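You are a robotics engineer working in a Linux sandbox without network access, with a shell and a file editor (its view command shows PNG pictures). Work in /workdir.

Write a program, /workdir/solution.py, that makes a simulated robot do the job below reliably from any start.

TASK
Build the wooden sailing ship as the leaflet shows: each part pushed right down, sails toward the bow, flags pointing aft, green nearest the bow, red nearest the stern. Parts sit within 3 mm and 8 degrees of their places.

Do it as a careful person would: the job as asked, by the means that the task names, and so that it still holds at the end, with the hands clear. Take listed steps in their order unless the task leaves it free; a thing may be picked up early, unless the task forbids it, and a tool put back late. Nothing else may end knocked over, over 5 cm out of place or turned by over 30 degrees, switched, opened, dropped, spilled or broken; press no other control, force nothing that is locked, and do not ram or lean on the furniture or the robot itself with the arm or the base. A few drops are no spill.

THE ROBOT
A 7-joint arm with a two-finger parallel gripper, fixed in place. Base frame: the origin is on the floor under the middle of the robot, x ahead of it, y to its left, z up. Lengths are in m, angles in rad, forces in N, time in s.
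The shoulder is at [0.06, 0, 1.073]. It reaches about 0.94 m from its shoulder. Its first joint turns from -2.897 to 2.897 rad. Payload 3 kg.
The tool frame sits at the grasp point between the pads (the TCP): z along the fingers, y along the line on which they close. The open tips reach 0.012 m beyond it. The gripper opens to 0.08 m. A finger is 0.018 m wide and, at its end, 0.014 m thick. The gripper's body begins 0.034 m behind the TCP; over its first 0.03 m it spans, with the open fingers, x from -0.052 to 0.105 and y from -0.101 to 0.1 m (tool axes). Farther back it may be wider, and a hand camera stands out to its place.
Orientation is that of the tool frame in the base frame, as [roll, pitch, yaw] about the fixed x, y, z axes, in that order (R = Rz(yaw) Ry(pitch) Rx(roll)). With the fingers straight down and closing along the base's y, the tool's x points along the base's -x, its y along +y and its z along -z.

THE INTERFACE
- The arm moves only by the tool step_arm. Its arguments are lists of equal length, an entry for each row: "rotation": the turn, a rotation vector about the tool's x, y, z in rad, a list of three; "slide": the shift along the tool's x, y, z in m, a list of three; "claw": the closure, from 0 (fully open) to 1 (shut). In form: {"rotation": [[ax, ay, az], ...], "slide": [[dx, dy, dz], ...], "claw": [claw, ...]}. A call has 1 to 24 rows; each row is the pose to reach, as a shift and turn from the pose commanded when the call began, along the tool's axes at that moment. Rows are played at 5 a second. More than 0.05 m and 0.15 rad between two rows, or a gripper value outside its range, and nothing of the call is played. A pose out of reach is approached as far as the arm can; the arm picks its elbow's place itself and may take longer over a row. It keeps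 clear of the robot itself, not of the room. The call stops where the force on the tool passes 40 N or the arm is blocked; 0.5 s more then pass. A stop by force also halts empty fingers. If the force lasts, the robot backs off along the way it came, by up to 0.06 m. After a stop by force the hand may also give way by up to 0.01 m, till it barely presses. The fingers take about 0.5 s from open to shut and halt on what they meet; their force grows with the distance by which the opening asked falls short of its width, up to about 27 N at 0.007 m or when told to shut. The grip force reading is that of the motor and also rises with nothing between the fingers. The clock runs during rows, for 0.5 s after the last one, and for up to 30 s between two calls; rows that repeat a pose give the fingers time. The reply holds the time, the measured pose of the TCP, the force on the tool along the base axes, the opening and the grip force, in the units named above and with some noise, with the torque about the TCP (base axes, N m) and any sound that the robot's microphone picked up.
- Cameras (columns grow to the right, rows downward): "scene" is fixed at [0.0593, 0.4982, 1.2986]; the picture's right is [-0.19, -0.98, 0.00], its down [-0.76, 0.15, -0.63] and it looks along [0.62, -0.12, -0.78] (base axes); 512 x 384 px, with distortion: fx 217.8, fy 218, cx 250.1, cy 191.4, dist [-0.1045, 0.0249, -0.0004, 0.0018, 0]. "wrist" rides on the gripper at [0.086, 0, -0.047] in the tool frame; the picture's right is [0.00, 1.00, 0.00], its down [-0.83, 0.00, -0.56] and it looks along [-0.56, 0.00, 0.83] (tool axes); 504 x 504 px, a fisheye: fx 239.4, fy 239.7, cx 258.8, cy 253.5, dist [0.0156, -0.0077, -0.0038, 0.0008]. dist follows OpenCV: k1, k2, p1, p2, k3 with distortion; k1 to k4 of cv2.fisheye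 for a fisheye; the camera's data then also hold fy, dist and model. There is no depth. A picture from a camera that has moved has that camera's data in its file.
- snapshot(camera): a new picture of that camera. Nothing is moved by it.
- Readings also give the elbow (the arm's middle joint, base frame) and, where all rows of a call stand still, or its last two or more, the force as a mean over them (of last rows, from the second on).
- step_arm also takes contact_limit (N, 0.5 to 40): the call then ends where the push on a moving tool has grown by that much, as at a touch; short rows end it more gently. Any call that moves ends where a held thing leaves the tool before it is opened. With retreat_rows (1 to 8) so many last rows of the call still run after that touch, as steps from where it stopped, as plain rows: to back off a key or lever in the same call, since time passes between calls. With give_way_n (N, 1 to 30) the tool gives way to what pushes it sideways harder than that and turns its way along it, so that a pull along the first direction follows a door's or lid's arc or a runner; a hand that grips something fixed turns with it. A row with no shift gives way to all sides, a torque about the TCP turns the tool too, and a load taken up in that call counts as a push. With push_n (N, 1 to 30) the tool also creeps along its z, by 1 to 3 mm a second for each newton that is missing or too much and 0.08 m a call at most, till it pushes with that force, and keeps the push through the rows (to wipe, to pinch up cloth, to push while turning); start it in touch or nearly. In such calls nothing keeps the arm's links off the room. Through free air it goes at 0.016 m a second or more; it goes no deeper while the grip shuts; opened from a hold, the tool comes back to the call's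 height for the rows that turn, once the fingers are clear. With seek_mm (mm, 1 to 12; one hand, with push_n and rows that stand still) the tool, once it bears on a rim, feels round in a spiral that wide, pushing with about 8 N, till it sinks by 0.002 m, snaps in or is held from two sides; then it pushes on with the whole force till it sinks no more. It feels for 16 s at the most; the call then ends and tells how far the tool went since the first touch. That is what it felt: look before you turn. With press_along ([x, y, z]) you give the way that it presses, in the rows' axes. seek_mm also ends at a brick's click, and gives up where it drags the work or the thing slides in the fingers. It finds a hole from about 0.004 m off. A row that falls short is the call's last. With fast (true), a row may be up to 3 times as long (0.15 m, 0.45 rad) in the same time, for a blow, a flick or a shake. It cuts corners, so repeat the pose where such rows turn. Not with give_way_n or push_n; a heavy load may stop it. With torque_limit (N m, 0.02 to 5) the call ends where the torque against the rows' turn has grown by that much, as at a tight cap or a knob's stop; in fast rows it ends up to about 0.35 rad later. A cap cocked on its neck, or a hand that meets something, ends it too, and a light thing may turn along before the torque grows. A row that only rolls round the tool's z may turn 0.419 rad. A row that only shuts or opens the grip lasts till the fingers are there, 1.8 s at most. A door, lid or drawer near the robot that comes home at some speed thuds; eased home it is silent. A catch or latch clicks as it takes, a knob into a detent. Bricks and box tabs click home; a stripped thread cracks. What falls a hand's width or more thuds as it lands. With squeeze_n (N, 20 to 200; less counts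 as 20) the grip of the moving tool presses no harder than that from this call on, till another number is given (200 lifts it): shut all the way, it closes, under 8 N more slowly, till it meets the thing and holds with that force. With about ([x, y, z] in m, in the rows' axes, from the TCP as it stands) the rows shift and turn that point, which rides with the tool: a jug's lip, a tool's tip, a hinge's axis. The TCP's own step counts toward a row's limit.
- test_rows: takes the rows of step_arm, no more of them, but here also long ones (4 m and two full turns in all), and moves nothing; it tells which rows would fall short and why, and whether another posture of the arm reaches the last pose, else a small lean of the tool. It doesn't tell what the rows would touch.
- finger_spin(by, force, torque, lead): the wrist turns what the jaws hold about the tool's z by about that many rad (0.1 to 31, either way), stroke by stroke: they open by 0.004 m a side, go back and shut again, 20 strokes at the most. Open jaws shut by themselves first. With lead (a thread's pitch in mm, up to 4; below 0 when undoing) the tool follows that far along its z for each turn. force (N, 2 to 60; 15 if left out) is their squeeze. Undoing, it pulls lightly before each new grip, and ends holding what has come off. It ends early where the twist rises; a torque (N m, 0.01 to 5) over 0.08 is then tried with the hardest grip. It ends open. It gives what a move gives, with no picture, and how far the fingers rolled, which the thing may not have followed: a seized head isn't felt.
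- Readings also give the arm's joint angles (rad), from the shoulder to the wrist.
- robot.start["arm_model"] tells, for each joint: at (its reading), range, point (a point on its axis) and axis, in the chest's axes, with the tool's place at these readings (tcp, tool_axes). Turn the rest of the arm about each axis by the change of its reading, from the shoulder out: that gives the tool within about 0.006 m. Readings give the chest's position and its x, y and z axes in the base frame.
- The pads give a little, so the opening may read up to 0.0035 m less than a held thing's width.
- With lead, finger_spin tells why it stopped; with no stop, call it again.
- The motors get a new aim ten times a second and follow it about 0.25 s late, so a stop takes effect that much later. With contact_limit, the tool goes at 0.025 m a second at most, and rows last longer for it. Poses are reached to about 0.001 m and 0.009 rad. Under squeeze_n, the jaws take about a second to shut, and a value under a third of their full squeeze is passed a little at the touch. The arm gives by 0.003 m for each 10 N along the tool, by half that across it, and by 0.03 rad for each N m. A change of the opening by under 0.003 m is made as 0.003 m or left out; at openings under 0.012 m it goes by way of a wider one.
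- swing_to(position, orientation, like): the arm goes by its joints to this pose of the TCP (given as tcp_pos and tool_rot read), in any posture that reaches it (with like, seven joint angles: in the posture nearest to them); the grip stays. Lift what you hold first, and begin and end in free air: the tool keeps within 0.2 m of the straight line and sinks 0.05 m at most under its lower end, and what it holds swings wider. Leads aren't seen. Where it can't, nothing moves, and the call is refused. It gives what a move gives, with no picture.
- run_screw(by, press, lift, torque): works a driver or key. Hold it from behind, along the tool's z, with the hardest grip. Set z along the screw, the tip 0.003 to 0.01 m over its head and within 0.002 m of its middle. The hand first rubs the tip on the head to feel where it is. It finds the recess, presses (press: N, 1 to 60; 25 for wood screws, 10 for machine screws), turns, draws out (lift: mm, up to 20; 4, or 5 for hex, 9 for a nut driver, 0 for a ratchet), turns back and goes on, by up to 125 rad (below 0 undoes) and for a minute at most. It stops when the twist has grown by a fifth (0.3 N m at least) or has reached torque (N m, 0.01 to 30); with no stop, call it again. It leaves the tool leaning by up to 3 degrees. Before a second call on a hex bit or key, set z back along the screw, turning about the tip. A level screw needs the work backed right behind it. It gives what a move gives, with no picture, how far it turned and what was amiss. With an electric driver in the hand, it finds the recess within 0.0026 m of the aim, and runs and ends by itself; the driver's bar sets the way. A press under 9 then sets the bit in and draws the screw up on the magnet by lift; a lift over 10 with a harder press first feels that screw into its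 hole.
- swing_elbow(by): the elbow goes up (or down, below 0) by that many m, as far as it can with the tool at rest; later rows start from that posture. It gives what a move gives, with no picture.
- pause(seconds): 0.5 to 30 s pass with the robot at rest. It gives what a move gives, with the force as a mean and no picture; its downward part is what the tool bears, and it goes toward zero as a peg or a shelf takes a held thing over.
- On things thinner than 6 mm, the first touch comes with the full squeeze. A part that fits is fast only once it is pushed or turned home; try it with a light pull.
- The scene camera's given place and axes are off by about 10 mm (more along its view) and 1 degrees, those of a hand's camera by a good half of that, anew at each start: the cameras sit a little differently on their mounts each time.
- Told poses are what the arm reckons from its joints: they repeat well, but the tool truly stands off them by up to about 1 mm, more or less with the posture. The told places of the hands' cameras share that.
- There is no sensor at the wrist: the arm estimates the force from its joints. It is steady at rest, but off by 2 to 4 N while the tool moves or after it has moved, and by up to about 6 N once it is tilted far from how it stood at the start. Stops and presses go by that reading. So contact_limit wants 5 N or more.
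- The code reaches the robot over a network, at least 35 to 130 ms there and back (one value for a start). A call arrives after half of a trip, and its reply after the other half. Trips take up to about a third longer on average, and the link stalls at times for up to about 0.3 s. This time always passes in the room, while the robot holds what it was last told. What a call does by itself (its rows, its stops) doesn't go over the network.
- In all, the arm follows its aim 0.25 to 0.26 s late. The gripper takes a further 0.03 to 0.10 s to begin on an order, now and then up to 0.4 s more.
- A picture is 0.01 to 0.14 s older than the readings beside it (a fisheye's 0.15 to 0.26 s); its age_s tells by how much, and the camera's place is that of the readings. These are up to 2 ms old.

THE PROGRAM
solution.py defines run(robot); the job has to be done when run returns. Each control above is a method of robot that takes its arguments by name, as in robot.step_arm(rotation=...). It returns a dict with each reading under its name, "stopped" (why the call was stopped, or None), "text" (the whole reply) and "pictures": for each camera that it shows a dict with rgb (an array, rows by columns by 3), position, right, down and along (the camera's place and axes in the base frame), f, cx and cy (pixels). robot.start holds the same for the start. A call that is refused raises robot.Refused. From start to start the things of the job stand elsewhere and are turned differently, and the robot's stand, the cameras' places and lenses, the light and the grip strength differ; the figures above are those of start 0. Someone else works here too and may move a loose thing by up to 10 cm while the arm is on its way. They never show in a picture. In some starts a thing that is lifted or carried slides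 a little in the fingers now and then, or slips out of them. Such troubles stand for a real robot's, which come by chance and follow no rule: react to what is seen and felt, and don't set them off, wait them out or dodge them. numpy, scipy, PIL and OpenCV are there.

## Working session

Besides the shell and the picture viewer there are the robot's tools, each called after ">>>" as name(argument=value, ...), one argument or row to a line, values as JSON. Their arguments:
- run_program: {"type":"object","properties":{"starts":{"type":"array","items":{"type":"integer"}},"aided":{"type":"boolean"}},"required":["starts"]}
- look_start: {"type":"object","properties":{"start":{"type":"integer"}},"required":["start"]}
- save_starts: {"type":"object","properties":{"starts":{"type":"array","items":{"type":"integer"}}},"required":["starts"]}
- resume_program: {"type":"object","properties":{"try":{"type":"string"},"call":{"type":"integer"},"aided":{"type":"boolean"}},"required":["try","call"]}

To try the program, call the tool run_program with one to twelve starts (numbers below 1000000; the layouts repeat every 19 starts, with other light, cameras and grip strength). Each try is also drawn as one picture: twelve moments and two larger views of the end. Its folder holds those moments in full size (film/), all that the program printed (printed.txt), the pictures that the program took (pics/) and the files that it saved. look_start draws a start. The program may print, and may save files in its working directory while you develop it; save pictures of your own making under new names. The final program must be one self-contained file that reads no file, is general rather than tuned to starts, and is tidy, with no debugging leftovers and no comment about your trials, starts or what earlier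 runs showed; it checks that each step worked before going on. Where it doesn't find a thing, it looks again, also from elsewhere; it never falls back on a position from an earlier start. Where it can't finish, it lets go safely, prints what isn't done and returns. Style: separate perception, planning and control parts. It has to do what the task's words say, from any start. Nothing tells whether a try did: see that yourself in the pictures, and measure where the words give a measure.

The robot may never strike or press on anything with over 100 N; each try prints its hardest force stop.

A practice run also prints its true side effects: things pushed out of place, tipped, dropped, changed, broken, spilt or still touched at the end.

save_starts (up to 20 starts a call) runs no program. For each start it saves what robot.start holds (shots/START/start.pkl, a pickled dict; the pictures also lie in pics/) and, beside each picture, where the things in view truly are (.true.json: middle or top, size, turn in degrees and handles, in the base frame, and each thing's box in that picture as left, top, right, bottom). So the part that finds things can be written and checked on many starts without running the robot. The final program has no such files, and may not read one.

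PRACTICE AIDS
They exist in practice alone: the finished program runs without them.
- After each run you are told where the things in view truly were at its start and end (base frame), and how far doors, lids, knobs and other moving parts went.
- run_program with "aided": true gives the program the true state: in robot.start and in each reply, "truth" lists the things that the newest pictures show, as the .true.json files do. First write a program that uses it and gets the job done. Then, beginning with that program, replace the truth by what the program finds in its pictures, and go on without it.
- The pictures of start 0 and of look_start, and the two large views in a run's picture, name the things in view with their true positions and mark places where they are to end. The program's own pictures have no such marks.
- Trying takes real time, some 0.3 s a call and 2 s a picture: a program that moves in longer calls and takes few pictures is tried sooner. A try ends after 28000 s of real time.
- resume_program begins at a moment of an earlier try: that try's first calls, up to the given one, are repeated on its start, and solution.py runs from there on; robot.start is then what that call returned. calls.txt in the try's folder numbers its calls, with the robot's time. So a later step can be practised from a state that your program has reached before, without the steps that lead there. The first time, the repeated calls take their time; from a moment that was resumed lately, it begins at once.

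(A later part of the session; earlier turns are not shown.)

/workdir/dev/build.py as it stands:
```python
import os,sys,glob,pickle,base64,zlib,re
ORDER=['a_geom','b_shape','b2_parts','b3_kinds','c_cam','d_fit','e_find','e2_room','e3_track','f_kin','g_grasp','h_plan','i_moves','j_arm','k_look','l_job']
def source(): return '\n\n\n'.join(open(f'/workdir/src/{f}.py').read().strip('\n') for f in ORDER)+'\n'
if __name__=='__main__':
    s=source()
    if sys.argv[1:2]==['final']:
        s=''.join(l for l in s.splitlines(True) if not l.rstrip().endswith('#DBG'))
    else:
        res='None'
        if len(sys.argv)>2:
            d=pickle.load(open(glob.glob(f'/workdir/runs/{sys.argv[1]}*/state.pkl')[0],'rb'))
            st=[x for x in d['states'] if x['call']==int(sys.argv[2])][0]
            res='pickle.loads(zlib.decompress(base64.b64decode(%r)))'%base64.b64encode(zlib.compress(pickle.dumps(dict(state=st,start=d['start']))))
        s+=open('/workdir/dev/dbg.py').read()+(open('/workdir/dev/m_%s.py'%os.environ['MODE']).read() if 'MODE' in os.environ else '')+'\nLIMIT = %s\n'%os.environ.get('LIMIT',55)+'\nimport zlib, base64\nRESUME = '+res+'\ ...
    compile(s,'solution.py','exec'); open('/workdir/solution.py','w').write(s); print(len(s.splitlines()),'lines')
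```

View /workdir/tmp/v.png

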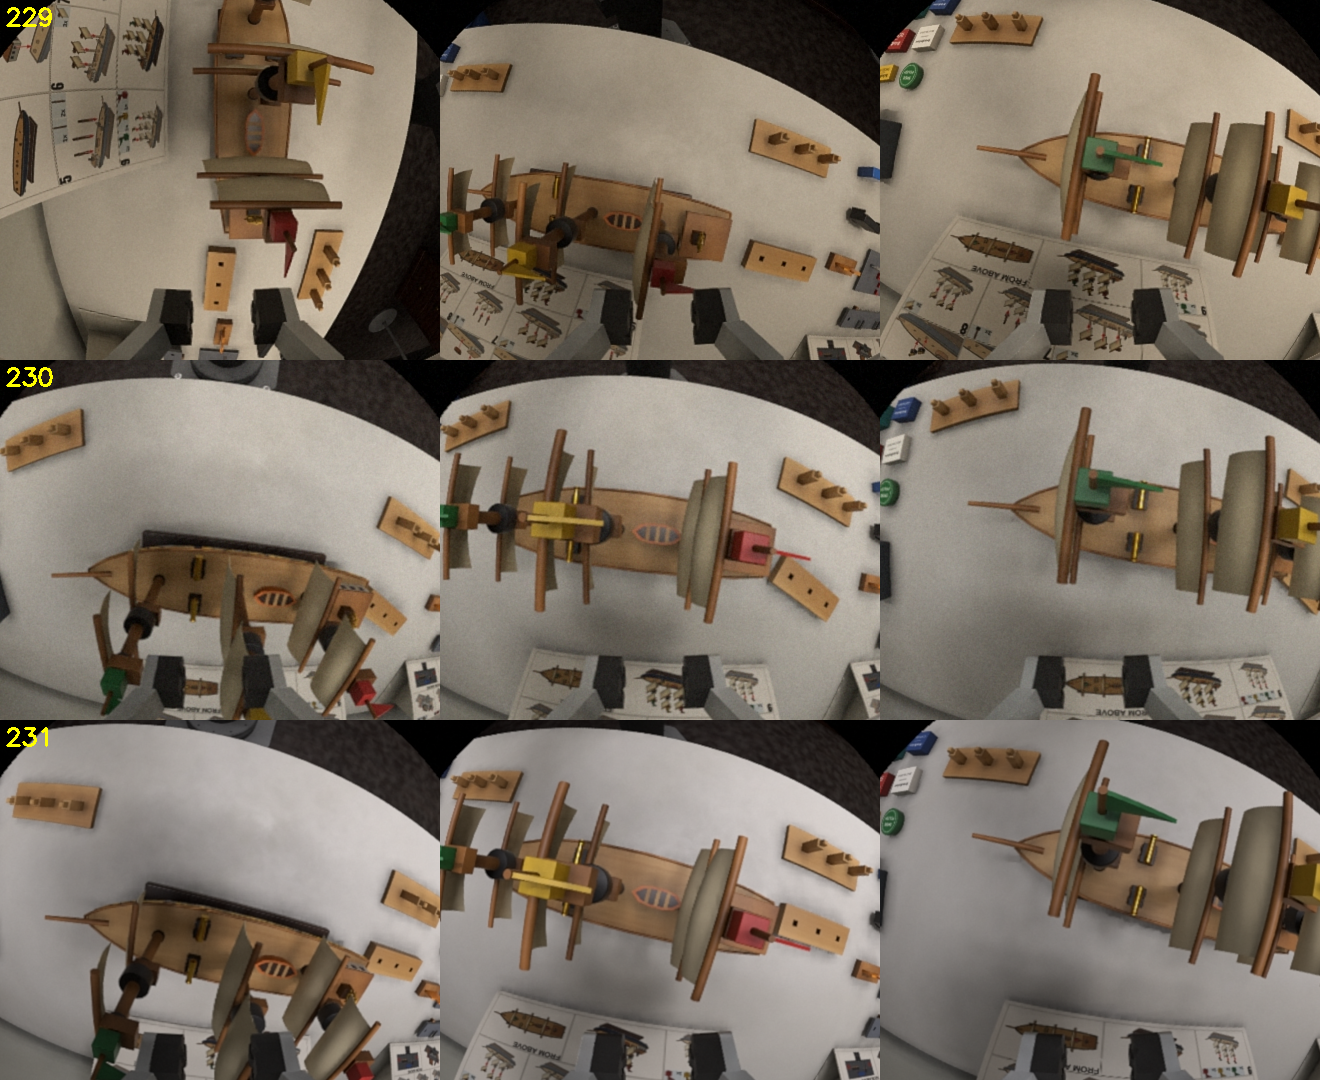

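```bash
cd /workdir; for s in 229 230 231 232 233 234 235 236 237; do echo == $s; grep -h -A1 "  hole" runs/034_start$s/log.txt | grep -v "^--" | cut -c1-100 | awk '{printf "%s", $0; if (NR%2==0) print ""}' | sed 's/ [0-9]* c[0-9]* p[0-9]*   press 6/ /; s/\] \[/][/g' | cut -c1-120; done
```

```text
== 229
 383 c293 p105   hole 0.62 0.81 [-1.2 -0. ][0.5 0.3]  short 0.4 [-0.6 -0.5][0.4 0.5][0.8 0. ][0.3 0.6][-2.0, 1.8, 0.7]
 426 c329 p116   hole 0.58 0.82 [0.1 0.1][ 0.6 -0.1]  short -0.4 [-0.1  0.6][ 0.1 -0.3][ 0.1 -0.3][0.3 0.4][-1.6, 1.4, 3
 473 c365 p127   hole 0.57 0.00 [0. 0.][-2.2 -0.3]  short 0.2 [0.6 0.1][-0.4 -0.2][-0.5 -0.9][-0.5  0.4][0.6, 2.0, 0.4]
== 230
 521 c358 p129   hole 0.66 0.81 [ 0. -0.][0.7 0. ]  short -1.0 [0.3 0.1][-0.4 -0.2][-0.5 -0.1][-0.3  0.2][1.6, 0.9, -0.3
 567 c394 p140   hole 0.56 0.82 [0.1 0.1][ 1.3 -0.2]  short -0.4 [-0.2  0.4][-0.5  0.2][-0.5 -0. ][-0.1  0.4][2.4, 1.5, 
 610 c429 p151   hole 0.60 0.81 [0.2 0.1][0.9 0.1]  short 0.1 [-0.3  0.3][-1.  -0.6][-0.3  0.3][ 0.1 -0.2][0.2, -1.1, 1.
== 231
 577 c397 p134   hole 0.68 0.80 [0.3 0.4][ 1.  -0.3]  short -0.7 [-1.4 -0.1][0.3 0.1][-0.6 -0.7][-0.7 -0.3][-0.2, 1.9, 1
 620 c433 p145   hole 0.61 0.77 [ 1.1 -0.1][ 0.4 -0.3]  short 0.2 [-0.4  0.1][0.7 0.5][ 0.2 -0.4][0.1 0. ][-1.0, 1.5, 0.
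 661 c468 p156   hole 0.56 0.80 [0.3 0. ][0.5 0.3]  short -0.4 [ 0.6 -0.3][ 0.7 -0. ][-0.3  0.8][-0.  1.][-1.3, 2.2, 2.2
== 232
 446 c345 p119   hole 0.63 0.79 [0.2 0.1][0.8 0.1]  short -0.9 [ 1.6 -1. ][-0.2  0.2][-0.1  0.1][0.1 0.3][-1.5, 0.4, 2.1
 486 c381 p130   hole 0.50 0.80 [ 0.3 -0.1][-0.2 -0.2]  short 14.2 [ 0.8 -1.5][-0.  -0.6][ 0.2 -0.8][ 0.2 -0.7][-1.2, 0.
 494 c389 p131   hole 0.54 0.80 [ 0.6 -0. ][0.2 0.3]  short 14.3 [ 0.2 -1.1][ 0.2 -1.3][0.9 0.9][0.9 0.8][-0.8, -0.6, 1.
 501 c397 p132   hole 0.45 0.80 [0.5 0.1][-1.3 -0. ]  short 14.1 [ 0.9 -1.8][-0.3  0.2][-0.2  0.2][0.1 0.3][-0.5, 0.5, 1
 509 c405 p133   hole 0.43 0.79 [0.2 0.1][-1.5  0.4]  short 12.1 [ 0.  -0.2][ 0.2 -0.6][-0.1 -0.4][ 0.5 -0.8][-0.7, -0.4
 547 c440 p144   hole 0.56 0.81 [ 0.1 -0.1][0.7 0.1]  short 14.3 [ 0.3 -0.9][ 0.3 -0.1][-0.8 -0. ][-0.6  0.2][-1.9, 0.5,
 554 c448 p145   hole 0.58 0.81 [ 0.  -0.1][0.7 0.6]  short 14.3 [ 0.2 -1.4][-0.  -0.1][-0.2  0.6][0.3 0.8][-1.2, -0.6, 
 562 c456 p146   hole 0.58 0.79 [ 0.5 -0.1][0.6 0.6]  short 14.3 [ 0.  -0.3][-0.1 -0.3][ 0.2 -0.1][0.  0.1][-1.6, 0.3, 2
 569 c464 p147   hole 0.60 0.81 [ 0.1 -0. ][0.7 0.6]  short -0.8 [-0.4 -0.7][ 0.7 -0.2][0.1 0.3][-0.4  0.3][-0.1, 0.3, 1
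== 233
 361 c268 p96   hole 0.72 0.81 [-0.9 -0.3][ 1.  -0.2]  short -0.8 [-0.6 -0.6][0.4 0.2][0.  0.1][0.4 0. ][1.1, 0.4, 1.2]
 412 c305 p107   hole 0.65 0.75 [ 0.  -0.1][0.9 0. ]  short -0.3 [ 0.9 -0.1][ 0.  -0.7][-0.5  0.3][-0.4  0. ][-0.2, 0.6,
 452 c340 p118   hole 0.51 0.76 [ 0.1 -0. ][-1.1 -0.1]  short 15.6 [-0.4  1.4][ 0.2 -0.2][0.1 0.1][-0.   0.4][0.1, 0.1, 
 458 c347 p119   hole 0.51 0.78 [-0.1  0.1][-1.3 -0.1]  short 15.3 [-0.5  0.4][-0.4  0.4][-0.1 -0.4][ 0.1 -0.1][-0.5, -0
 465 c354 p120   hole 0.55 0.79 [0.  0.1][-1. -0.]  short 0.4 [-0.6 -0.6][-0.2  0.8][0.1 0.7][-0.8  0.4][-1.4, 1.8, 3.2]
== 234
 565 c396 p140   hole 0.66 0.86 [0.2 0.1][2.1 0.3]  short -0.6 [1.4 0.9][0.7 0. ][-0.2  0.8][0.6 0.5][0.6, 0.5, 1.7]
 614 c433 p151   hole 0.62 0.86 [-0.1  0.4][ 1.3 -0.1]  short -0.7 [0.9 0. ][0.8 1.6][0.2 1.1][0.2 0.4][-1.3, 1.8, 2.0]
 656 c468 p162   hole 0.80 0.46 [0.3 0. ][-0.2 -0.5]  short 1.7 [ 0.7 -0.7][0.3 0.8][0.3 0. ][0.2 0.1][1.9, 2.2, 1.1]
== 235
 432 c334 p117   hole 0.73 0.81 [ 1.  -0.5][ 0.8 -0.2]  short -2.7 [0.9 1.8][ 0.2 -0.3][ 0.4 -0.9][ 0.5 -0.1][-0.6, -0.9
 470 c369 p128   hole 0.64 0.77 [ 0.6 -0.3][1.1 0. ]  short 13.9 [0.2 0.2][-0.   0.3][ 0.1 -0.8][ 0.6 -0.8][0.2, 0.0, 2.
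 477 c377 p129   hole 0.45 0.83 [ 0.3 -0.2][ 2.4 -0.2]  short 13.7 [1.4 0.3][ 0.7 -0.8][0.1 0.5][0.1 0.6][0.0, -1.1, 0.6
 484 c385 p130   hole 0.35 0.79 [ 0.4 -0.2][ 2.1 -0.3]  short 13.9 [ 1.8 -0.1][-0.4  1. ][-0.3  0.1][-0.3  0.3][-0.8, 0.
 508 c402 p134   hole 0.57 0.76 [0.1 0. ][0.8 0.1]  short 0.3 [0.4 0.1][0.5 0.3][0.5 0.2][ 0.4 -0.2][-0.4, -0.7, 1.2]
 554 c439 p145   hole 0.61 0.80 [0.3 0.1][0.7 0. ]  short -0.6 [0.2 0.3][-0.5 -0.1][-0.4 -0.1][-0.1  0. ][1.1, -0.5, 2.5
== 236
 506 c366 p135   hole 0.59 0.75 [1.3 0.9][0.9 0. ]  short -2.7 [-0.  -0.4][0.8 0.6][0.7 0.6][0.3 1. ][-0.6, 0.1, 0.3]
 547 c401 p146   hole 0.58 0.74 [ 1.1 -0.7][ 0.5 -0. ]  short -0.9 [0.8 0.4][-0.2  0.7][-0.3 -0.6][0.1 0.6][0.3, 0.3, -0
 587 c436 p157   hole 0.56 0.79 [0.5 0. ][0.8 0.1]  short -0.3 [-0.6  1.2][ 0.1 -0.1][ 0.  -0.8][0.9 0.3][1.2, 0.1, 0.4]
== 237
 406 c313 p107   hole 0.71 0.81 [0.3 1.1][ 1.  -0.2]  short -1.9 [-0.9  0.5][-0.1  0.7][0.3 0.2][-0.3  0.9][0.0, 2.3, 0.
 450 c349 p118   hole 0.58 0.82 [0.7 0.3][0.2 0.5]  short -1.2 [-1.   1.4][-0.3  0.4][-0.4  0.5][0.2 0.3][0.5, 1.9, 0.4]
 492 c384 p129   hole 0.54 0.82 [ 0.3 -0.1][ 0.8 -0. ]  short -1.5 [0.9 1.2][-0.   0.8][ 0.6 -0.4][0.7 0.5][0.3, 2.4, -0
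```

```bash
cd /workdir; python dev/build.py final && python tmp/lint.py; cp solution.py tmp/final_v2.py; cp -r src tmp/src_v2; diff tmp/final_v1.py tmp/final_v2.py; grep -n "DBG\|DEV\|log(\|truth\|open(" solution.py; awk 'length>135' solution.py | wc -l
```

```text
2950 lines
once ['run', '__len__']
attr never read set()
411a412
> MAST_HOLE = Shape([peg(0, 0, (8.2, 8.2), (14.9, 15), DARK)], MM)
1246a1248,1262
> def foot_edges(view, body, others):
>     points, tangents = visible_edges(view, body, others)
>     return points[points[:, 2] < 30 * MM], tangents[points[:, 2] < 30 * MM]
> 
> 
> def mast_correction(view, held, seated):
>     """The level shift that a mast needs beyond what is believed, going by its foot and its hole in one picture.
> 
>     held and seated are its believed poses, now and in the hole. The picture is trusted a little more than the belief.
>     """
>     foot, mouth, spread = Body(held.shape, held.pose), Body(MAST_HOLE, seated), (2 * MM,) * 2 + (1e-6,) * 4
>     supports = fit(foot, [view], [], (4, 3, 2), spread, edges=foot_edges), fit(mouth, [view], [foot], (4, 3, 2), spread)
>     return ((mouth.pose - seated) - (foot.pose - held.pose))[:3, 3] * (0.7 if min(supports) > 0.4 else 0)
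> 
> 
1312,1313c1328,1329
<     def pinch(self, view, others):
<         """Finds how the part came to lie as the fingers shut."""
---
>     def pinch(self, view, others=(), slides=(0,)):
>         """Finds how the part came to lie as the fingers shut; it may have slid down by so many mm."""
1319,1320c1335,1338
<             seen = [settle(Thing(self.kind, view.tool @ at), [view], others, spread=(MM, MM, MM, 0.05, 0.05, 0.1), frame=view.tool)
<                     for at in (*flat, *self.pinched(self.kind.ends), self.at)]
---
>             starts = [shifted(view.tool @ at, -slide * MM * EZ)
>                       for at in (*flat, *self.pinched(self.kind.ends), self.at) for slide in slides]
>             seen = [settle(Thing(self.kind, at), [view], others, spread=(MM, MM, MM, 0.05, 0.05, 0.1), frame=view.tool)
>                     for at in starts]
1326a1345,1346
>         if abs(view.opening - self.opening) > MM:
>             self.pinch(view, slides=range(0, 25, 3))
2591c2611
<     MISSES = np.array([(0, 0), (0, 0), (1, 0), (-1, 0), (2, 0), (-2, 0), (0, 1), (0, -1)]) * 1.2 * MM
---
>     MISSES = np.array([(0, 0), (0.6, 0), (1.2, 0), (-1.2, 0), (0.6, 1.2), (0.6, -1.2), (2.4, 0), (-2.4, 0)]) * MM
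2782,2785c2802
<         view = arm.look()
<         if abs(arm.opening - scout.hold.opening) > MM:
<             scout.hold.pinch(view, scene.things)
<         scout.hold.follow(view)
---
>         scout.look()
2834c2851
<             self.come_down(stance, shifted(stance.tool, 0.015 * EZ))
---
>             self.come_down(stance, shifted(stance.tool, (0.015 if hold.sure else self.ABOVE) * EZ))
2891a2909,2910
>             if seat.kind in MASTS:
>                 goal = shifted(goal, mast_correction(view, scout.hold.body(view.tool), goal @ scout.hold.at))
554:    logs = np.log(rgb + 6)
872:    return np.exp(np.log(np.add(each, 0.02)).mean(0)) * abs(1 - crowded) ** 1.5 * np.clip(1.5 - sunk / (6 * MM), 0.05, 1)
1171:    prints = [cv2.GaussianBlur(np.log(v.smooth[..., 2] + 6), (0, 0), 1.5) for v in views]
1319:        return unit(np.diff(np.log(sample(view.smooth, view.project(apply(view.tool @ at, self.stripe))).sum(-1).ravel() + 10)))
2334:    def open(self, width):
2795:            arm.open(stance.width + 2 * PAD_GAP)
2868:        self.arm.open(stance.width + 2 * PAD_GAP)
2877:            arm.open(width)
0
```

>>> run_program(
  starts=[238,239,240,241,242,243,244],
)

```text
start 238: the program ran to its end; ended at 1292 s after 971 calls; force stops 0; side effects: none; picture: runs/035_start238/film.png
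truly, at the start (base frame, m): ship hull middle [0.498, 0.492, 0.791], turned -45.0 degrees; ship cabin middle [0.316, 0.52, 0.759], turned 48.0 degrees; ship helm middle [0.524, 0.276, 0.759], turned 51.0 degrees; lifeboat middle [0.392, 0.313, 0.748], turned 53.0 degrees; model cannon middle [0.548, 0.6, 0.751], turned -178.0 degrees; model cannon middle [0.745, 0.451, 0.751], turned -91.0 degrees; short mast middle [0.429, 0.727, 0.803], turned -50.0 degrees; large sail middle [0.193, 0.655, 0.75], turned 6.0 degrees; topmast middle [0.604, 0.041, 0.783], turned 11.0 degrees; small sail middle [0.459, 0.202, 0.748], turned 61.0 degrees; red flag middle [0.405, 0.41, 0.758], turned -160.0 degrees; long mast middle [0.396, 0.766, 0.813], turned -50.0 degrees; large sail middle [0.132, 0.573, 0.785], turned -56.0 degrees; topmast middle [0.793, 0.388, 0.783], turned 132.0 degrees; small sail middle [0.607, 0.27, 0.748], turned 60.0 degrees; yellow flag middle [0.276, 0.464, 0.758], turned 152.0 degrees
truly, at the end (base frame, m): ship hull middle [0.498, 0.492, 0.791], turned -45.0 degrees; ship cabin middle [0.372, 0.618, 0.829], turned -45.0 degrees; ship helm middle [0.381, 0.609, 0.859], turned -45.0 degrees; lifeboat middle [0.447, 0.543, 0.818], turned 135.0 degrees; model cannon middle [0.538, 0.492, 0.821], turned 135.0 degrees; model cannon middle [0.498, 0.452, 0.821], turned -44.0 degrees; short mast middle [0.414, 0.577, 0.851], turned -135.0 degrees; large sail middle [0.416, 0.575, 0.866], turned -45.0 degrees; topmast middle [0.481, 0.51, 0.956], turned 45.0 degrees; small sail middle [0.484, 0.507, 0.966], turned -45.0 degrees; red flag middle [0.407, 0.584, 0.986], turned -44.0 degrees; long mast middle [0.481, 0.509, 0.861], turned -135.0 degrees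; large sail middle [0.555, 0.436, 0.866], turned -44.0 degrees; topmast middle [0.414, 0.577, 0.936], turned 45.0 degrees; small sail middle [0.417, 0.575, 0.946], turned -44.0 degrees; yellow flag middle [0.475, 0.517, 1.006], turned -45.0 degrees
The ship is built.

start 239: the program ran to its end; ended at 1318 s after 1002 calls; force stops 0; side effects: none; picture: runs/035_start239/film.png
truly, at the start (base frame, m): ship hull middle [0.547, 0.452, 0.791], turned 134.0 degrees; ship cabin middle [0.284, 0.449, 0.759], turned -112.0 degrees; ship helm middle [0.428, 0.237, 0.759], turned 51.0 degrees; lifeboat middle [0.45, 0.361, 0.748], turned 149.0 degrees; model cannon middle [0.433, 0.178, 0.751], turned -52.0 degrees; model cannon middle [0.733, 0.278, 0.751], turned -83.0 degrees; short mast middle [0.245, 0.713, 0.803], turned -76.0 degrees; large sail middle [0.088, 0.643, 0.784], turned -49.0 degrees; topmast middle [0.735, 0.18, 0.783], turned -162.0 degrees; small sail middle [0.533, 0.214, 0.748], turned 108.0 degrees; red flag middle [0.512, 0.333, 0.758], turned -40.0 degrees; long mast middle [0.232, 0.761, 0.813], turned -76.0 degrees; large sail middle [0.124, 0.602, 0.784], turned -49.0 degrees; topmast middle [0.481, 0.088, 0.783], turned 125.0 degrees; small sail middle [0.633, 0.096, 0.779], turned -46.0 degrees; yellow flag middle [0.227, 0.384, 0.758], turned 93.0 degrees
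truly, at the end (base frame, m): ship hull middle [0.547, 0.452, 0.791], turned 134.0 degrees; ship cabin middle [0.67, 0.323, 0.829], turned 134.0 degrees; ship helm middle [0.661, 0.332, 0.859], turned 134.0 degrees; lifeboat middle [0.597, 0.399, 0.818], turned 134.0 degrees; model cannon middle [0.548, 0.492, 0.821], turned 134.0 degrees; model cannon middle [0.507, 0.452, 0.821], turned -46.0 degrees; short mast middle [0.629, 0.365, 0.851], turned 44.0 degrees; large sail middle [0.492, 0.51, 0.866], turned 134.0 degrees; topmast middle [0.564, 0.435, 0.956], turned -47.0 degrees; small sail middle [0.561, 0.437, 0.966], turned 133.0 degrees; red flag middle [0.637, 0.358, 0.986], turned 134.0 degrees; large sail middle [0.561, 0.437, 0.886], turned 134.0 degrees; topmast middle [0.63, 0.365, 0.936], turned -137.0 degrees; small sail middle [0.492, 0.51, 0.946], turned 134.0 degrees; yellow flag middle [0.57, 0.428, 1.006], turned 134.0 degrees; short mast middle [0.495, 0.507, 0.851], turned -136.0 degrees
The ship is built.

start 240: the program ran to its end; ended at 1315 s after 978 calls; force stops 0; side effects: none; picture: runs/035_start240/film.png
truly, at the start (base frame, m): ship hull middle [0.52, 0.542, 0.791], turned -51.0 degrees; ship cabin middle [0.312, 0.493, 0.759], turned 47.0 degrees; ship helm middle [0.22, 0.476, 0.759], turned 28.0 degrees; lifeboat middle [0.241, 0.652, 0.748], turned 175.0 degrees; model cannon middle [0.501, 0.157, 0.751], turned -49.0 degrees; model cannon middle [0.493, 0.424, 0.751], turned -180.0 degrees; short mast middle [0.312, 0.791, 0.803], turned -33.0 degrees; large sail middle [0.109, 0.762, 0.766], turned 151.0 degrees; topmast middle [0.712, 0.357, 0.783], turned 4.0 degrees; small sail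 middle [0.488, 0.247, 0.748], turned 107.0 degrees; red flag middle [0.411, 0.471, 0.758], turned -135.0 degrees; long mast middle [0.27, 0.819, 0.813], turned -33.0 degrees; large sail middle [0.156, 0.63, 0.784], turned -35.0 degrees; topmast middle [0.561, 0.094, 0.783], turned -135.0 degrees; small sail middle [0.614, 0.171, 0.779], turned -45.0 degrees; yellow flag middle [0.286, 0.427, 0.758], turned -164.0 degrees
truly, at the end (base frame, m): ship hull middle [0.52, 0.542, 0.791], turned -51.0 degrees; ship cabin middle [0.408, 0.681, 0.829], turned -51.0 degrees; ship helm middle [0.416, 0.671, 0.859], turned -51.0 degrees; lifeboat middle [0.474, 0.599, 0.818], turned 129.0 degrees; model cannon middle [0.515, 0.503, 0.821], turned -52.0 degrees; model cannon middle [0.559, 0.538, 0.821], turned 129.0 degrees; large sail middle [0.448, 0.633, 0.866], turned -51.0 degrees; topmast middle [0.568, 0.483, 0.936], turned -51.0 degrees; small sail middle [0.507, 0.559, 0.966], turned -51.0 degrees; red flag middle [0.44, 0.643, 0.986], turned -51.0 degrees; long mast middle [0.505, 0.561, 0.861], turned -141.0 degrees; large sail middle [0.57, 0.48, 0.866], turned -51.0 degrees; topmast middle [0.446, 0.635, 0.936], turned 39.0 degrees; small sail middle [0.57, 0.48, 0.946], turned -52.0 degrees; yellow flag middle [0.499, 0.569, 1.006], turned -52.0 degrees; short mast middle [0.567, 0.483, 0.851], turned -141.0 degrees
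The ship is built.

start 241: the program ran to its end; ended at 1116 s after 898 calls; force stops 0; side effects: none; picture: runs/035_start241/film.png
truly, at the start (base frame, m): ship hull middle [0.515, 0.455, 0.791], turned 134.0 degrees; ship cabin middle [0.198, 0.437, 0.759], turned 92.0 degrees; ship helm middle [0.382, 0.17, 0.759], turned -39.0 degrees; lifeboat middle [0.187, 0.338, 0.748], turned 124.0 degrees; model cannon middle [0.421, 0.098, 0.751], turned -84.0 degrees; model cannon middle [0.313, 0.357, 0.751], turned -68.0 degrees; short mast middle [0.181, 0.671, 0.803], turned -56.0 degrees; large sail middle [0.053, 0.619, 0.784], turned -41.0 degrees; topmast middle [0.616, 0.224, 0.783], turned -50.0 degrees; small sail middle [0.487, 0.198, 0.748], turned 63.0 degrees; red flag middle [0.375, 0.347, 0.758], turned -90.0 degrees; long mast middle [0.153, 0.712, 0.813], turned -56.0 degrees; large sail middle [0.095, 0.583, 0.784], turned -41.0 degrees; topmast middle [0.519, 0.313, 0.783], turned 106.0 degrees; small sail middle [0.545, 0.105, 0.779], turned -44.0 degrees; yellow flag middle [0.249, 0.36, 0.758], turned -161.0 degrees
truly, at the end (base frame, m): ship hull middle [0.515, 0.455, 0.791], turned 134.0 degrees; ship cabin middle [0.639, 0.327, 0.829], turned 134.0 degrees; ship helm middle [0.63, 0.335, 0.859], turned -46.0 degrees; lifeboat middle [0.566, 0.403, 0.818], turned 134.0 degrees; model cannon middle [0.476, 0.455, 0.821], turned -46.0 degrees; model cannon middle [0.516, 0.495, 0.821], turned 134.0 degrees; short mast middle [0.598, 0.369, 0.851], turned 134.0 degrees; large sail middle [0.596, 0.372, 0.866], turned 134.0 degrees; topmast middle [0.599, 0.369, 0.936], turned -46.0 degrees; small sail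 middle [0.596, 0.372, 0.946], turned 135.0 degrees; red flag middle [0.606, 0.362, 0.986], turned 134.0 degrees; long mast middle [0.532, 0.437, 0.861], turned -136.0 degrees; large sail middle [0.53, 0.44, 0.886], turned 134.0 degrees; topmast middle [0.532, 0.438, 0.956], turned 44.0 degrees; small sail middle [0.46, 0.512, 0.946], turned 134.0 degrees; yellow flag middle [0.539, 0.431, 1.006], turned 134.0 degrees
The ship is built.

start 242: the program ran to its end; ended at 868 s after 445 calls; force stops 0; side effects: none; picture: runs/035_start242/film.png
truly, at the start (base frame, m): ship hull middle [0.534, 0.527, 0.791], turned -45.0 degrees; ship cabin middle [0.276, 0.559, 0.759], turned -45.0 degrees; ship helm middle [0.566, 0.616, 0.759], turned 163.0 degrees; lifeboat middle [0.521, 0.288, 0.748], turned -148.0 degrees; model cannon middle [0.341, 0.695, 0.751], turned -143.0 degrees; model cannon middle [0.325, 0.445, 0.751], turned 163.0 degrees; short mast middle [0.407, 0.798, 0.803], turned -33.0 degrees; large sail middle [0.214, 0.769, 0.747], turned 33.0 degrees; topmast middle [0.802, 0.225, 0.783], turned 6.0 degrees; small sail middle [0.562, 0.233, 0.754], turned 160.0 degrees; red flag middle [0.502, 0.403, 0.758], turned -39.0 degrees; long mast middle [0.365, 0.826, 0.813], turned -33.0 degrees; large sail middle [0.172, 0.643, 0.784], turned -43.0 degrees; topmast middle [0.712, 0.268, 0.783], turned 21.0 degrees; small sail middle [0.632, 0.165, 0.779], turned -43.0 degrees; yellow flag middle [0.362, 0.544, 0.758], turned -75.0 degrees
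truly, at the end (base frame, m): ship hull middle [0.534, 0.527, 0.791], turned -45.0 degrees; ship cabin middle [0.358, 0.576, 0.769], turned -115.0 degrees; ship helm middle [0.566, 0.616, 0.759], turned 163.0 degrees; lifeboat middle [0.521, 0.288, 0.748], turned -148.0 degrees; model cannon middle [0.341, 0.695, 0.751], turned -143.0 degrees; model cannon middle [0.325, 0.445, 0.751], turned 163.0 degrees; short mast middle [0.407, 0.798, 0.803], turned -33.0 degrees; large sail middle [0.183, 0.741, 0.766], turned -158.0 degrees; topmast middle [0.802, 0.225, 0.783], turned 6.0 degrees; small sail middle [0.41, 0.445, 0.748], turned 0.0 degrees; red flag middle [0.502, 0.403, 0.758], turned -39.0 degrees; long mast middle [0.365, 0.826, 0.813], turned -33.0 degrees; large sail middle [0.287, 0.515, 0.747], turned 179.0 degrees; topmast middle [0.712, 0.268, 0.783], turned 21.0 degrees; small sail middle [0.632, 0.165, 0.779], turned -43.0 degrees; yellow flag middle [0.357, 0.525, 0.758], turned -42.0 degrees
Trying again, as the part slipped out of the fingers.
Trying again, as the fingers missed the part.
Trying again, as the fingers missed the part.
Trying again, as the fingers missed the part.
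Trying again, as the fingers missed the part.
Trying again, as something is in the way.
Trying again, as the part slipped out of the fingers.
Stopped, as a part could not be found or taken.
Not fitted: cabin, lifeboat, helm, cannon to starboard, cannon to port, short mast at the bow, long mast in the middle, short mast at the stern, large sail at the bow, large sail in the middle, large sail at the stern, topmast at the bow, topmast in the middle, topmast at the stern, small sail at the bow, small sail in the middle, small sail at the stern, green flag, yellow flag, red flag

start 243: the program ran to its end; ended at 1504 s after 1076 calls; force stops 1, the hardest at 40 N; side effects: none; picture: runs/035_start243/film.png
truly, at the start (base frame, m): ship hull middle [0.453, 0.409, 0.791], turned -45.0 degrees; ship cabin middle [0.164, 0.444, 0.759], turned 102.0 degrees; ship helm middle [0.424, 0.257, 0.759], turned 114.0 degrees; lifeboat middle [0.245, 0.318, 0.748], turned -148.0 degrees; model cannon middle [0.476, 0.241, 0.751], turned 54.0 degrees; model cannon middle [0.676, 0.226, 0.751], turned -169.0 degrees; short mast middle [0.268, 0.671, 0.803], turned -72.0 degrees; large sail middle [0.132, 0.689, 0.766], turned -167.0 degrees; topmast middle [0.378, 0.303, 0.783], turned -143.0 degrees; small sail middle [0.365, 0.159, 0.761], turned 103.0 degrees; red flag middle [0.398, 0.353, 0.758], turned -50.0 degrees; long mast middle [0.253, 0.718, 0.813], turned -72.0 degrees; large sail middle [0.042, 0.531, 0.784], turned -27.0 degrees; topmast middle [0.616, 0.406, 0.783], turned -153.0 degrees; small sail middle [0.554, 0.086, 0.779], turned -33.0 degrees; yellow flag middle [0.237, 0.486, 0.758], turned -130.0 degrees
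truly, at the end (base frame, m): ship hull middle [0.452, 0.409, 0.791], turned -45.0 degrees; ship cabin middle [0.327, 0.536, 0.829], turned -45.0 degrees; ship helm middle [0.335, 0.527, 0.859], turned -45.0 degrees; lifeboat middle [0.401, 0.461, 0.818], turned 135.0 degrees; model cannon middle [0.492, 0.409, 0.821], turned 134.0 degrees; model cannon middle [0.452, 0.369, 0.821], turned -45.0 degrees; large sail middle [0.371, 0.492, 0.866], turned -46.0 degrees; topmast middle [0.435, 0.426, 0.956], turned -45.0 degrees; small sail middle [0.438, 0.424, 0.966], turned -45.0 degrees; red flag middle [0.361, 0.501, 0.986], turned -45.0 degrees; long mast middle [0.435, 0.426, 0.861], turned -45.0 degrees; large sail middle [0.438, 0.424, 0.886], turned -45.0 degrees; topmast middle [0.368, 0.494, 0.936], turned -45.0 degrees; small sail middle [0.508, 0.352, 0.946], turned -45.0 degrees; yellow flag middle [0.428, 0.433, 1.006], turned -45.0 degrees; short mast middle [0.505, 0.355, 0.851], turned -45.0 degrees
The ship is built.

start 244: the program ran to its end; ended at 1268 s after 935 calls; force stops 0; side effects: none; picture: runs/035_start244/film.png
truly, at the start (base frame, m): ship hull middle [0.628, 0.434, 0.791], turned -37.0 degrees; ship cabin middle [0.476, 0.689, 0.759], turned 78.0 degrees; ship helm middle [0.462, 0.243, 0.759], turned -53.0 degrees; lifeboat middle [0.431, 0.35, 0.748], turned 111.0 degrees; model cannon middle [0.349, 0.396, 0.751], turned -2.0 degrees; model cannon middle [0.317, 0.366, 0.751], turned -125.0 degrees; short mast middle [0.316, 0.698, 0.803], turned -35.0 degrees; large sail middle [0.137, 0.666, 0.784], turned -34.0 degrees; topmast middle [0.495, 0.305, 0.783], turned 49.0 degrees; small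 sail middle [0.629, 0.24, 0.761], turned -63.0 degrees; red flag middle [0.608, 0.305, 0.758], turned -57.0 degrees; long mast middle [0.275, 0.727, 0.813], turned -35.0 degrees; large sail middle [0.182, 0.635, 0.784], turned -34.0 degrees; topmast middle [0.832, 0.209, 0.783], turned 177.0 degrees; small sail middle [0.675, 0.154, 0.779], turned -63.0 degrees; yellow flag middle [0.426, 0.469, 0.758], turned 12.0 degrees
truly, at the end (base frame, m): ship hull middle [0.628, 0.434, 0.791], turned -37.0 degrees; ship cabin middle [0.487, 0.542, 0.829], turned -37.0 degrees; ship helm middle [0.496, 0.535, 0.859], turned 143.0 degrees; lifeboat middle [0.571, 0.478, 0.818], turned 143.0 degrees; model cannon middle [0.634, 0.395, 0.821], turned -37.0 degrees; short mast middle [0.533, 0.506, 0.851], turned -37.0 degrees; large sail middle [0.692, 0.386, 0.866], turned -37.0 degrees; topmast middle [0.689, 0.388, 0.936], turned 53.0 degrees; small sail middle [0.536, 0.504, 0.946], turned -37.0 degrees; red flag middle [0.525, 0.512, 0.986], turned -36.0 degrees; long mast middle [0.609, 0.449, 0.861], turned -127.0 degrees; large sail middle [0.612, 0.447, 0.886], turned -38.0 degrees; topmast middle [0.533, 0.506, 0.936], turned 53.0 degrees; small sail middle [0.692, 0.386, 0.946], turned -37.0 degrees; yellow flag middle [0.602, 0.455, 1.006], turned -37.0 degrees; short mast middle [0.689, 0.388, 0.851], turned -127.0 degrees
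The ship is built.
```

View /workdir/runs/035_start242/film.png

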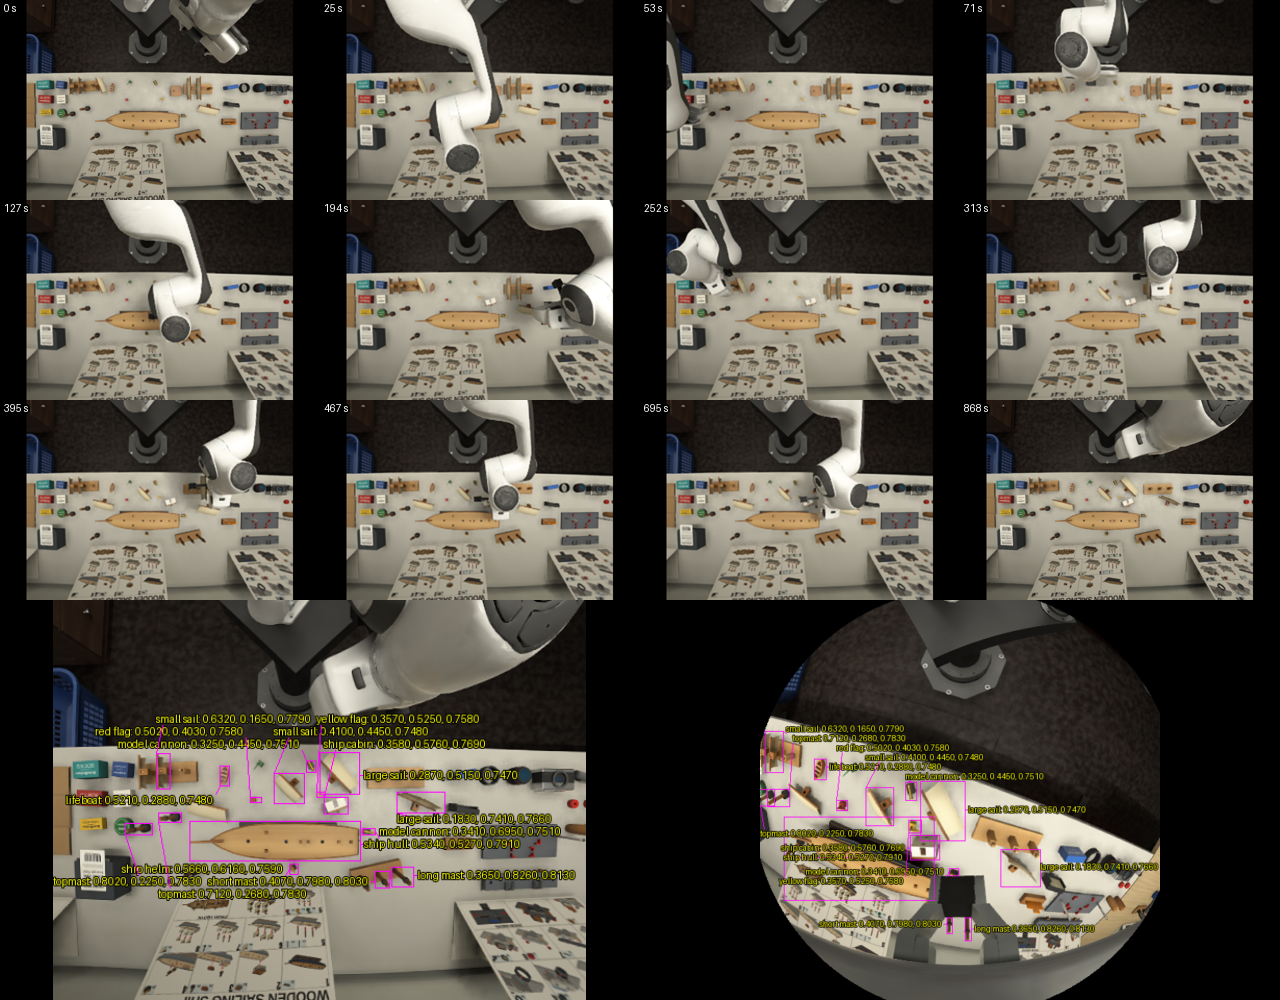

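```bash
cd /workdir; ls runs/035_start242/pics/*_wrist.png | wc -l; cat src/h_plan.py
```

```text
187


# =============================================================================
# Planning: keeping clear of things
# =============================================================================

class Scene:
    """What is known of the things on the bench."""

    def __init__(self):
        self.bench = self.hull = None
        self.fixtures, self.loose, self.seated = [], [], {}
        self.ever_filled = set()  # seats
        self.doubted = []  # loose parts that could not be taken, and so may have been seen wrongly
        self.cleared = []  # places from which parts were put aside since one was seated
        self.clutter = np.zeros((0, 3))
        self.failures = []  # poses of the tool in which something went wrong
        self.detours = collections.Counter()  # how often a part of each kind was put down since one was seated
        self.caution = 1.0  # the share of the usual least room that the hand has to keep

    @property
    def ship(self):
        return [self.hull, *self.seated.values()] if self.hull else []

    @property
    def things(self):
        return self.ship + self.fixtures + self.loose

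    def on_bench(self, points):
        """The points in the bench's frame: along its front edge, across it and up."""
        return apply(inverse(self.bench), points)

    @property
    def centre(self):
        """The middle of the work place."""
        return apply(self.bench, (self.on_bench(self.hull.middle)[0], 0.26, 0))

    def add(self, things):
        for thing in things:
            (self.loose if thing.kind in PARTS else self.fixtures).append(thing)
            self.clutter = self.clutter[thing.clearance(self.clutter) > 12 * MM]
            alike = [other for other in self.things if other.kind is thing.kind]
            for other in [other for other in alike if other in self.doubted][:max(0, len(alike) - thing.kind.count)]:
                self.remove(other)

    def remove(self, thing):
        (self.loose if thing.kind in PARTS else self.fixtures).remove(thing)

    def fill(self, seat, part):
        self.seated[seat] = part
        self.ever_filled.add(seat)
        self.detours[part.kind], self.doubted, self.cleared = 0, [], []

    def as_seated(self, seats):
        """The parts as they would sit in those of the seats that are empty."""
        return [Thing(seat.kind, self.hull.pose @ seat.poses[0]) for seat in seats if seat not in self.seated]

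    def unseat(self, seat):
        """Takes back the part in the seat and those on top of it."""
        self.seated.pop(seat, None)
        for other in [other for other in self.seated if other.base is seat]:
            self.unseat(other)

    def lacking(self):
        known = collections.Counter(thing.kind for thing in self.things if thing not in self.doubted)
        return collections.Counter({kind: kind.count for kind in RACKS + PARTS}) - known

    def move_ship(self, hull_pose):
        change = hull_pose @ inverse(self.hull.pose)
        for thing in self.ship:
            thing.pose = change @ thing.pose

    def obstacles(self, without=(), more=()):
        return Obstacles([thing for thing in self.things + list(more) if thing not in without], self)


class Obstacles:
    """Points on everything that the robot has to keep clear of."""

    CELL, CORNER = 5 * MM, np.array([-1.0, -1.0])

    def __init__(self, bodies, scene):
        self.failures, self.caution = scene.failures, scene.caution
        self.points = np.concatenate([apply(body.pose, body.shape.rough) for body in bodies] + [scene.clutter]).astype(np.float32)

    def near(self, point, radius):
        return self.points[np.sum(np.square(self.points[:, :2] - point[:2]), 1) < radius ** 2]

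    def mistrust(self, tool):
        """A cost for poses like those in which something went wrong."""
        return sum(2.0 for other in self.failures for apart, angle in [gap(tool, other)] if apart < 15 * MM and angle < 20 * DEG)

    def cells(self, points):
        return tuple(np.moveaxis(((points[..., :2] - self.CORNER) / self.CELL).astype(int).clip(0, 499), -1, 0))

    def tree(self):
        return cKDTree(self.points)

    def link_room(self, links):
        """The share of room that the arm keeps, for each row of balls on its links."""
        return (self.tree.query(links, distance_upper_bound=0.12)[0].min(1) - LINK_RADIUS - 0.008 * self.caution) / 0.035

    def heights(self):
        heights = np.full((500, 500), BENCH_Z, np.float32)
        np.maximum.at(heights, self.cells(self.points), self.points[:, 2])
        return heights

    def floor_plan(self, height):
        """For each cell, how far it is to anything that stands higher than this."""
        return ndimage.distance_transform_edt(self.heights < BENCH_Z + height) * self.CELL

    def skyline(self):
        """The height above which it is safe to travel."""
        return cv2.dilate(self.heights, cv2.getStructuringElement(cv2.MORPH_ELLIPSE, (11, 11))) + 0.022

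    def needed_lift(self, tools, links, load=None):
        """How far each of the tool's poses has to be raised to be above the skyline; load is given in the tool's frame."""
        points = HAND_OUTLINE if load is None else np.r_[HAND_OUTLINE, apply(load.pose, load.shape.rough[::5])]
        ring = np.array([LINK_RADIUS * share * level(angle) - LINK_RADIUS * np.sqrt(1 - share ** 2) * EZ
                         for share in (0.45, 0.95) for angle in np.arange(0, 360, 30) * DEG])
        points = np.concatenate([spread_over(tools, points), (links[:, :, None] + ring).reshape(len(links), -1, 3)], 1)
        return np.maximum((self.skyline[self.cells(points)] - points[..., 2]).max(1), 0)


LINK_RADIUS = 0.065
HAND_OUTLINE = np.concatenate([PALM.rough[PALM.rough[:, 2] > -0.11][::2], PALM.corners,
                               np.mgrid[-10:11:20, -54:55:18, 10:11].reshape(3, -1).T * MM])
RISE = np.array([0, 8, 18, 30, 48, 72, 100, 135, 175, 220]) * MM
BACK_OFF = 30 * MM


def room_share(shape, points, least, plenty):
    """1 where the points stay plenty away from the shape, falling to 0 where they come as near as least."""
    for axis in (2, 0, 1):
        points = points[np.abs(points[:, axis] - shape.middle[axis]) < shape.size[axis] / 2 + plenty]
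    return min(1, (shape.clearance(points).min() - least) / (plenty - least)) if len(points) else 1


def hand_room(points, width, shifts, caution=1.0, own=False):
    """The share of room that the hand keeps from points in the tool's frame, when it is shifted in these ways."""
    least = 1
    for shift in shifts:
        moved = points - shift.astype(np.float32)
        jaws = moved[np.abs(moved[:, 0]) < 17 * MM]
        outside = np.abs(jaws[:, 1]) - width / 2
        jaws[:, 1] = outside - (PAD_GAP if own else outside.clip(0, PAD_GAP))
        least = min(least, room_share(FINGER, jaws, *((1.4 * MM, 3 * MM) if own else (1.8 * MM * caution, 4.5 * MM))),
                    room_share(PALM, moved, *((3 * MM, 6 * MM) if own else (4 * MM * caution, 14 * MM))))
        if least <= 0:
            break
    return least


class Stance:
    """How the hand stands at a part. It comes and goes along way, and straight up from there."""

    def __init__(self, grasp, tool, joints, way, cost):
        self.grasp, self.tool, self.joints, self.way, self.cost = grasp, tool, joints, way, cost
        self.width, self.part = grasp.widths[0], tool @ inverse(grasp.poses[0])


class Site:
    """The stances at a part, for each of the grasps with the part at each of the poses; they are worked out on demand."""

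    def __init__(self, kin, kind, poses, grasps, obstacles):
        self.kin, self.kind, self.grasps, self.obstacles = kin, kind, grasps, obstacles
        self.tools = np.array(poses)[:, None] @ grasps.poses
        self.bounds = posture_cost(self.tools, grasps.widths)
        self.points = [obstacles.near(apply(at, kind.shape.middle), 0.24 + kind.shape.radius) for at in poses]
        self.stances = {}

    def costs(self, picks):
        """The costs of the stances for these grasps, a row for each of the part's poses."""
        keys = list(itertools.product(range(len(self.tools)), picks))
        self.work_out([key for key in keys if key not in self.stances and np.isfinite(self.bounds[key])])
        return np.reshape([self.stances[key].cost if self.stances.get(key) else np.inf for key in keys], (len(self.tools), -1))

    def stance(self, k):
        """The best stance for a grasp, or None."""
        return self.stances.get((self.costs([k]).argmin(), k))

    def work_out(self, keys):
        self.stances.update(dict.fromkeys(keys))
        free = [(key, room, way) for key in keys for room, way in [self.hand_way(*key)] if room > 0]
        if not free:
            return
        tools = np.array([self.tools[key] for key, _, _ in free])
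        joints, reached = self.kin.solve(tools)
        raised, reached_too = self.kin.solve(tools + 0.06 * np.outer((0, 0, 1, 0), (0, 0, 0, 1)), joints, steps=8)
        strains = np.maximum(self.kin.strain(joints), self.kin.strain(raised))
        link_rooms = self.obstacles.link_room(self.kin.links(joints))
        for n, (key, room, way) in enumerate(free):
            if reached[n] and reached_too[n] and link_rooms[n] > 0:
                cost = self.bounds[key] + strains[n] + 2.5 * (1 - min(room, link_rooms[n])) ** 2 + self.obstacles.mistrust(tools[n])
                self.stances[key] = Stance(self.grasps.only([key[1]]), tools[n], joints[n], way, cost)

    def hand_way(self, place, k):
        """The share of room that the hand has as it comes and goes, and the way that it takes."""
        tool, width, points = self.tools[place, k], self.grasps.widths[k], self.points[place]
        up = tool[2, :3]
        points = apply(inverse(tool).astype(np.float32), points[points[:, 2] > hand_bottom(tool, width) - 0.02])
        room = hand_room(points, width, np.outer(RISE, up), self.obstacles.caution)
        if room > 0 and width > 0 and up[2] > -0.999:
            own = apply(inverse(self.grasps.poses[k]), self.kind.shape.rough)
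            if hand_room(own, width, np.outer(RISE[1:6], up), own=True) < 0.3:
                shifts = np.r_[np.outer((0.3, 0.65), -BACK_OFF * EZ), np.outer(RISE, up) - BACK_OFF * EZ]
                room = min(room, hand_room(points, width, shifts, self.obstacles.caution),
                           hand_room(own, width, shifts[2:8], own=True))
                return room, -BACK_OFF * tool[:3, 2]
        return room, np.zeros(3)


def cheapest(bounds, costs, limit=np.inf):
    """The index with the least cost, and that cost. bounds are lower bounds, by which most costs need not be worked out."""
    best, order, size = None, np.argsort(bounds), 12
    while len(order := order[bounds[order] < limit - 0.05]):
        values = costs(order[:size], limit)
        if values.min() < limit:
            best, limit = order[values.argmin()], values.min()
        order, size = order[size:], min(2 * size, 300)
    return best, limit


def best_pick(site, onward=0.0, then=None, limit=np.inf):
    """The best stance to take a part in, and the whole cost with what follows: a cost for each grasp, or a site."""
    def costs(picks, limit):
        values = given[picks] + site.costs(picks).min(0)
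        if then is not None:
            hopeful = values + following[picks] < limit
            values[hopeful] += then.costs(picks[hopeful]).min(0)
            values[~hopeful] = np.inf
        return values

    given, following = site.grasps.costs + onward, 0 if then is None else then.bounds.min(0)
    k, cost = cheapest(given + site.bounds.min(0) + following, costs, limit)
    return (None, np.inf) if k is None else (site.stance(k), cost)


def route(kin, obstacles, start, posture, goal, load=None):
    """Poses that lead over everything, from straight above start to goal, itself raised over the skyline; or None."""
    ends, joints = np.array([start, goal]), np.array([posture, kin.solve([goal])[0][0]])
    ends[:, 2, 3] += obstacles.needed_lift(ends, kin.links(joints), load)
    joints, reached = kin.solve(ends, joints, margin=0.05, steps=10)
    if not reached[1]:
        return None
    joints = np.linspace(*joints, 50)
    tools = kin.forward(joints)[0]
    tools[[0, -1]] = ends
    for _ in range(2):
        heights = tools[:, 2, 3] + obstacles.needed_lift(tools, kin.links(joints), load)
        for _ in range(1500):
            heights[1:-1] = np.maximum(heights[1:-1], (heights[:-2] + heights[2:]) / 2)
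        tools[:, 2, 3] = heights
        joints, reached = kin.solve(tools, joints, margin=0.05, steps=6)
        reached[[0, -1]] = True
        tools[~reached] = kin.forward(joints)[0][~reached]
    return tools
```

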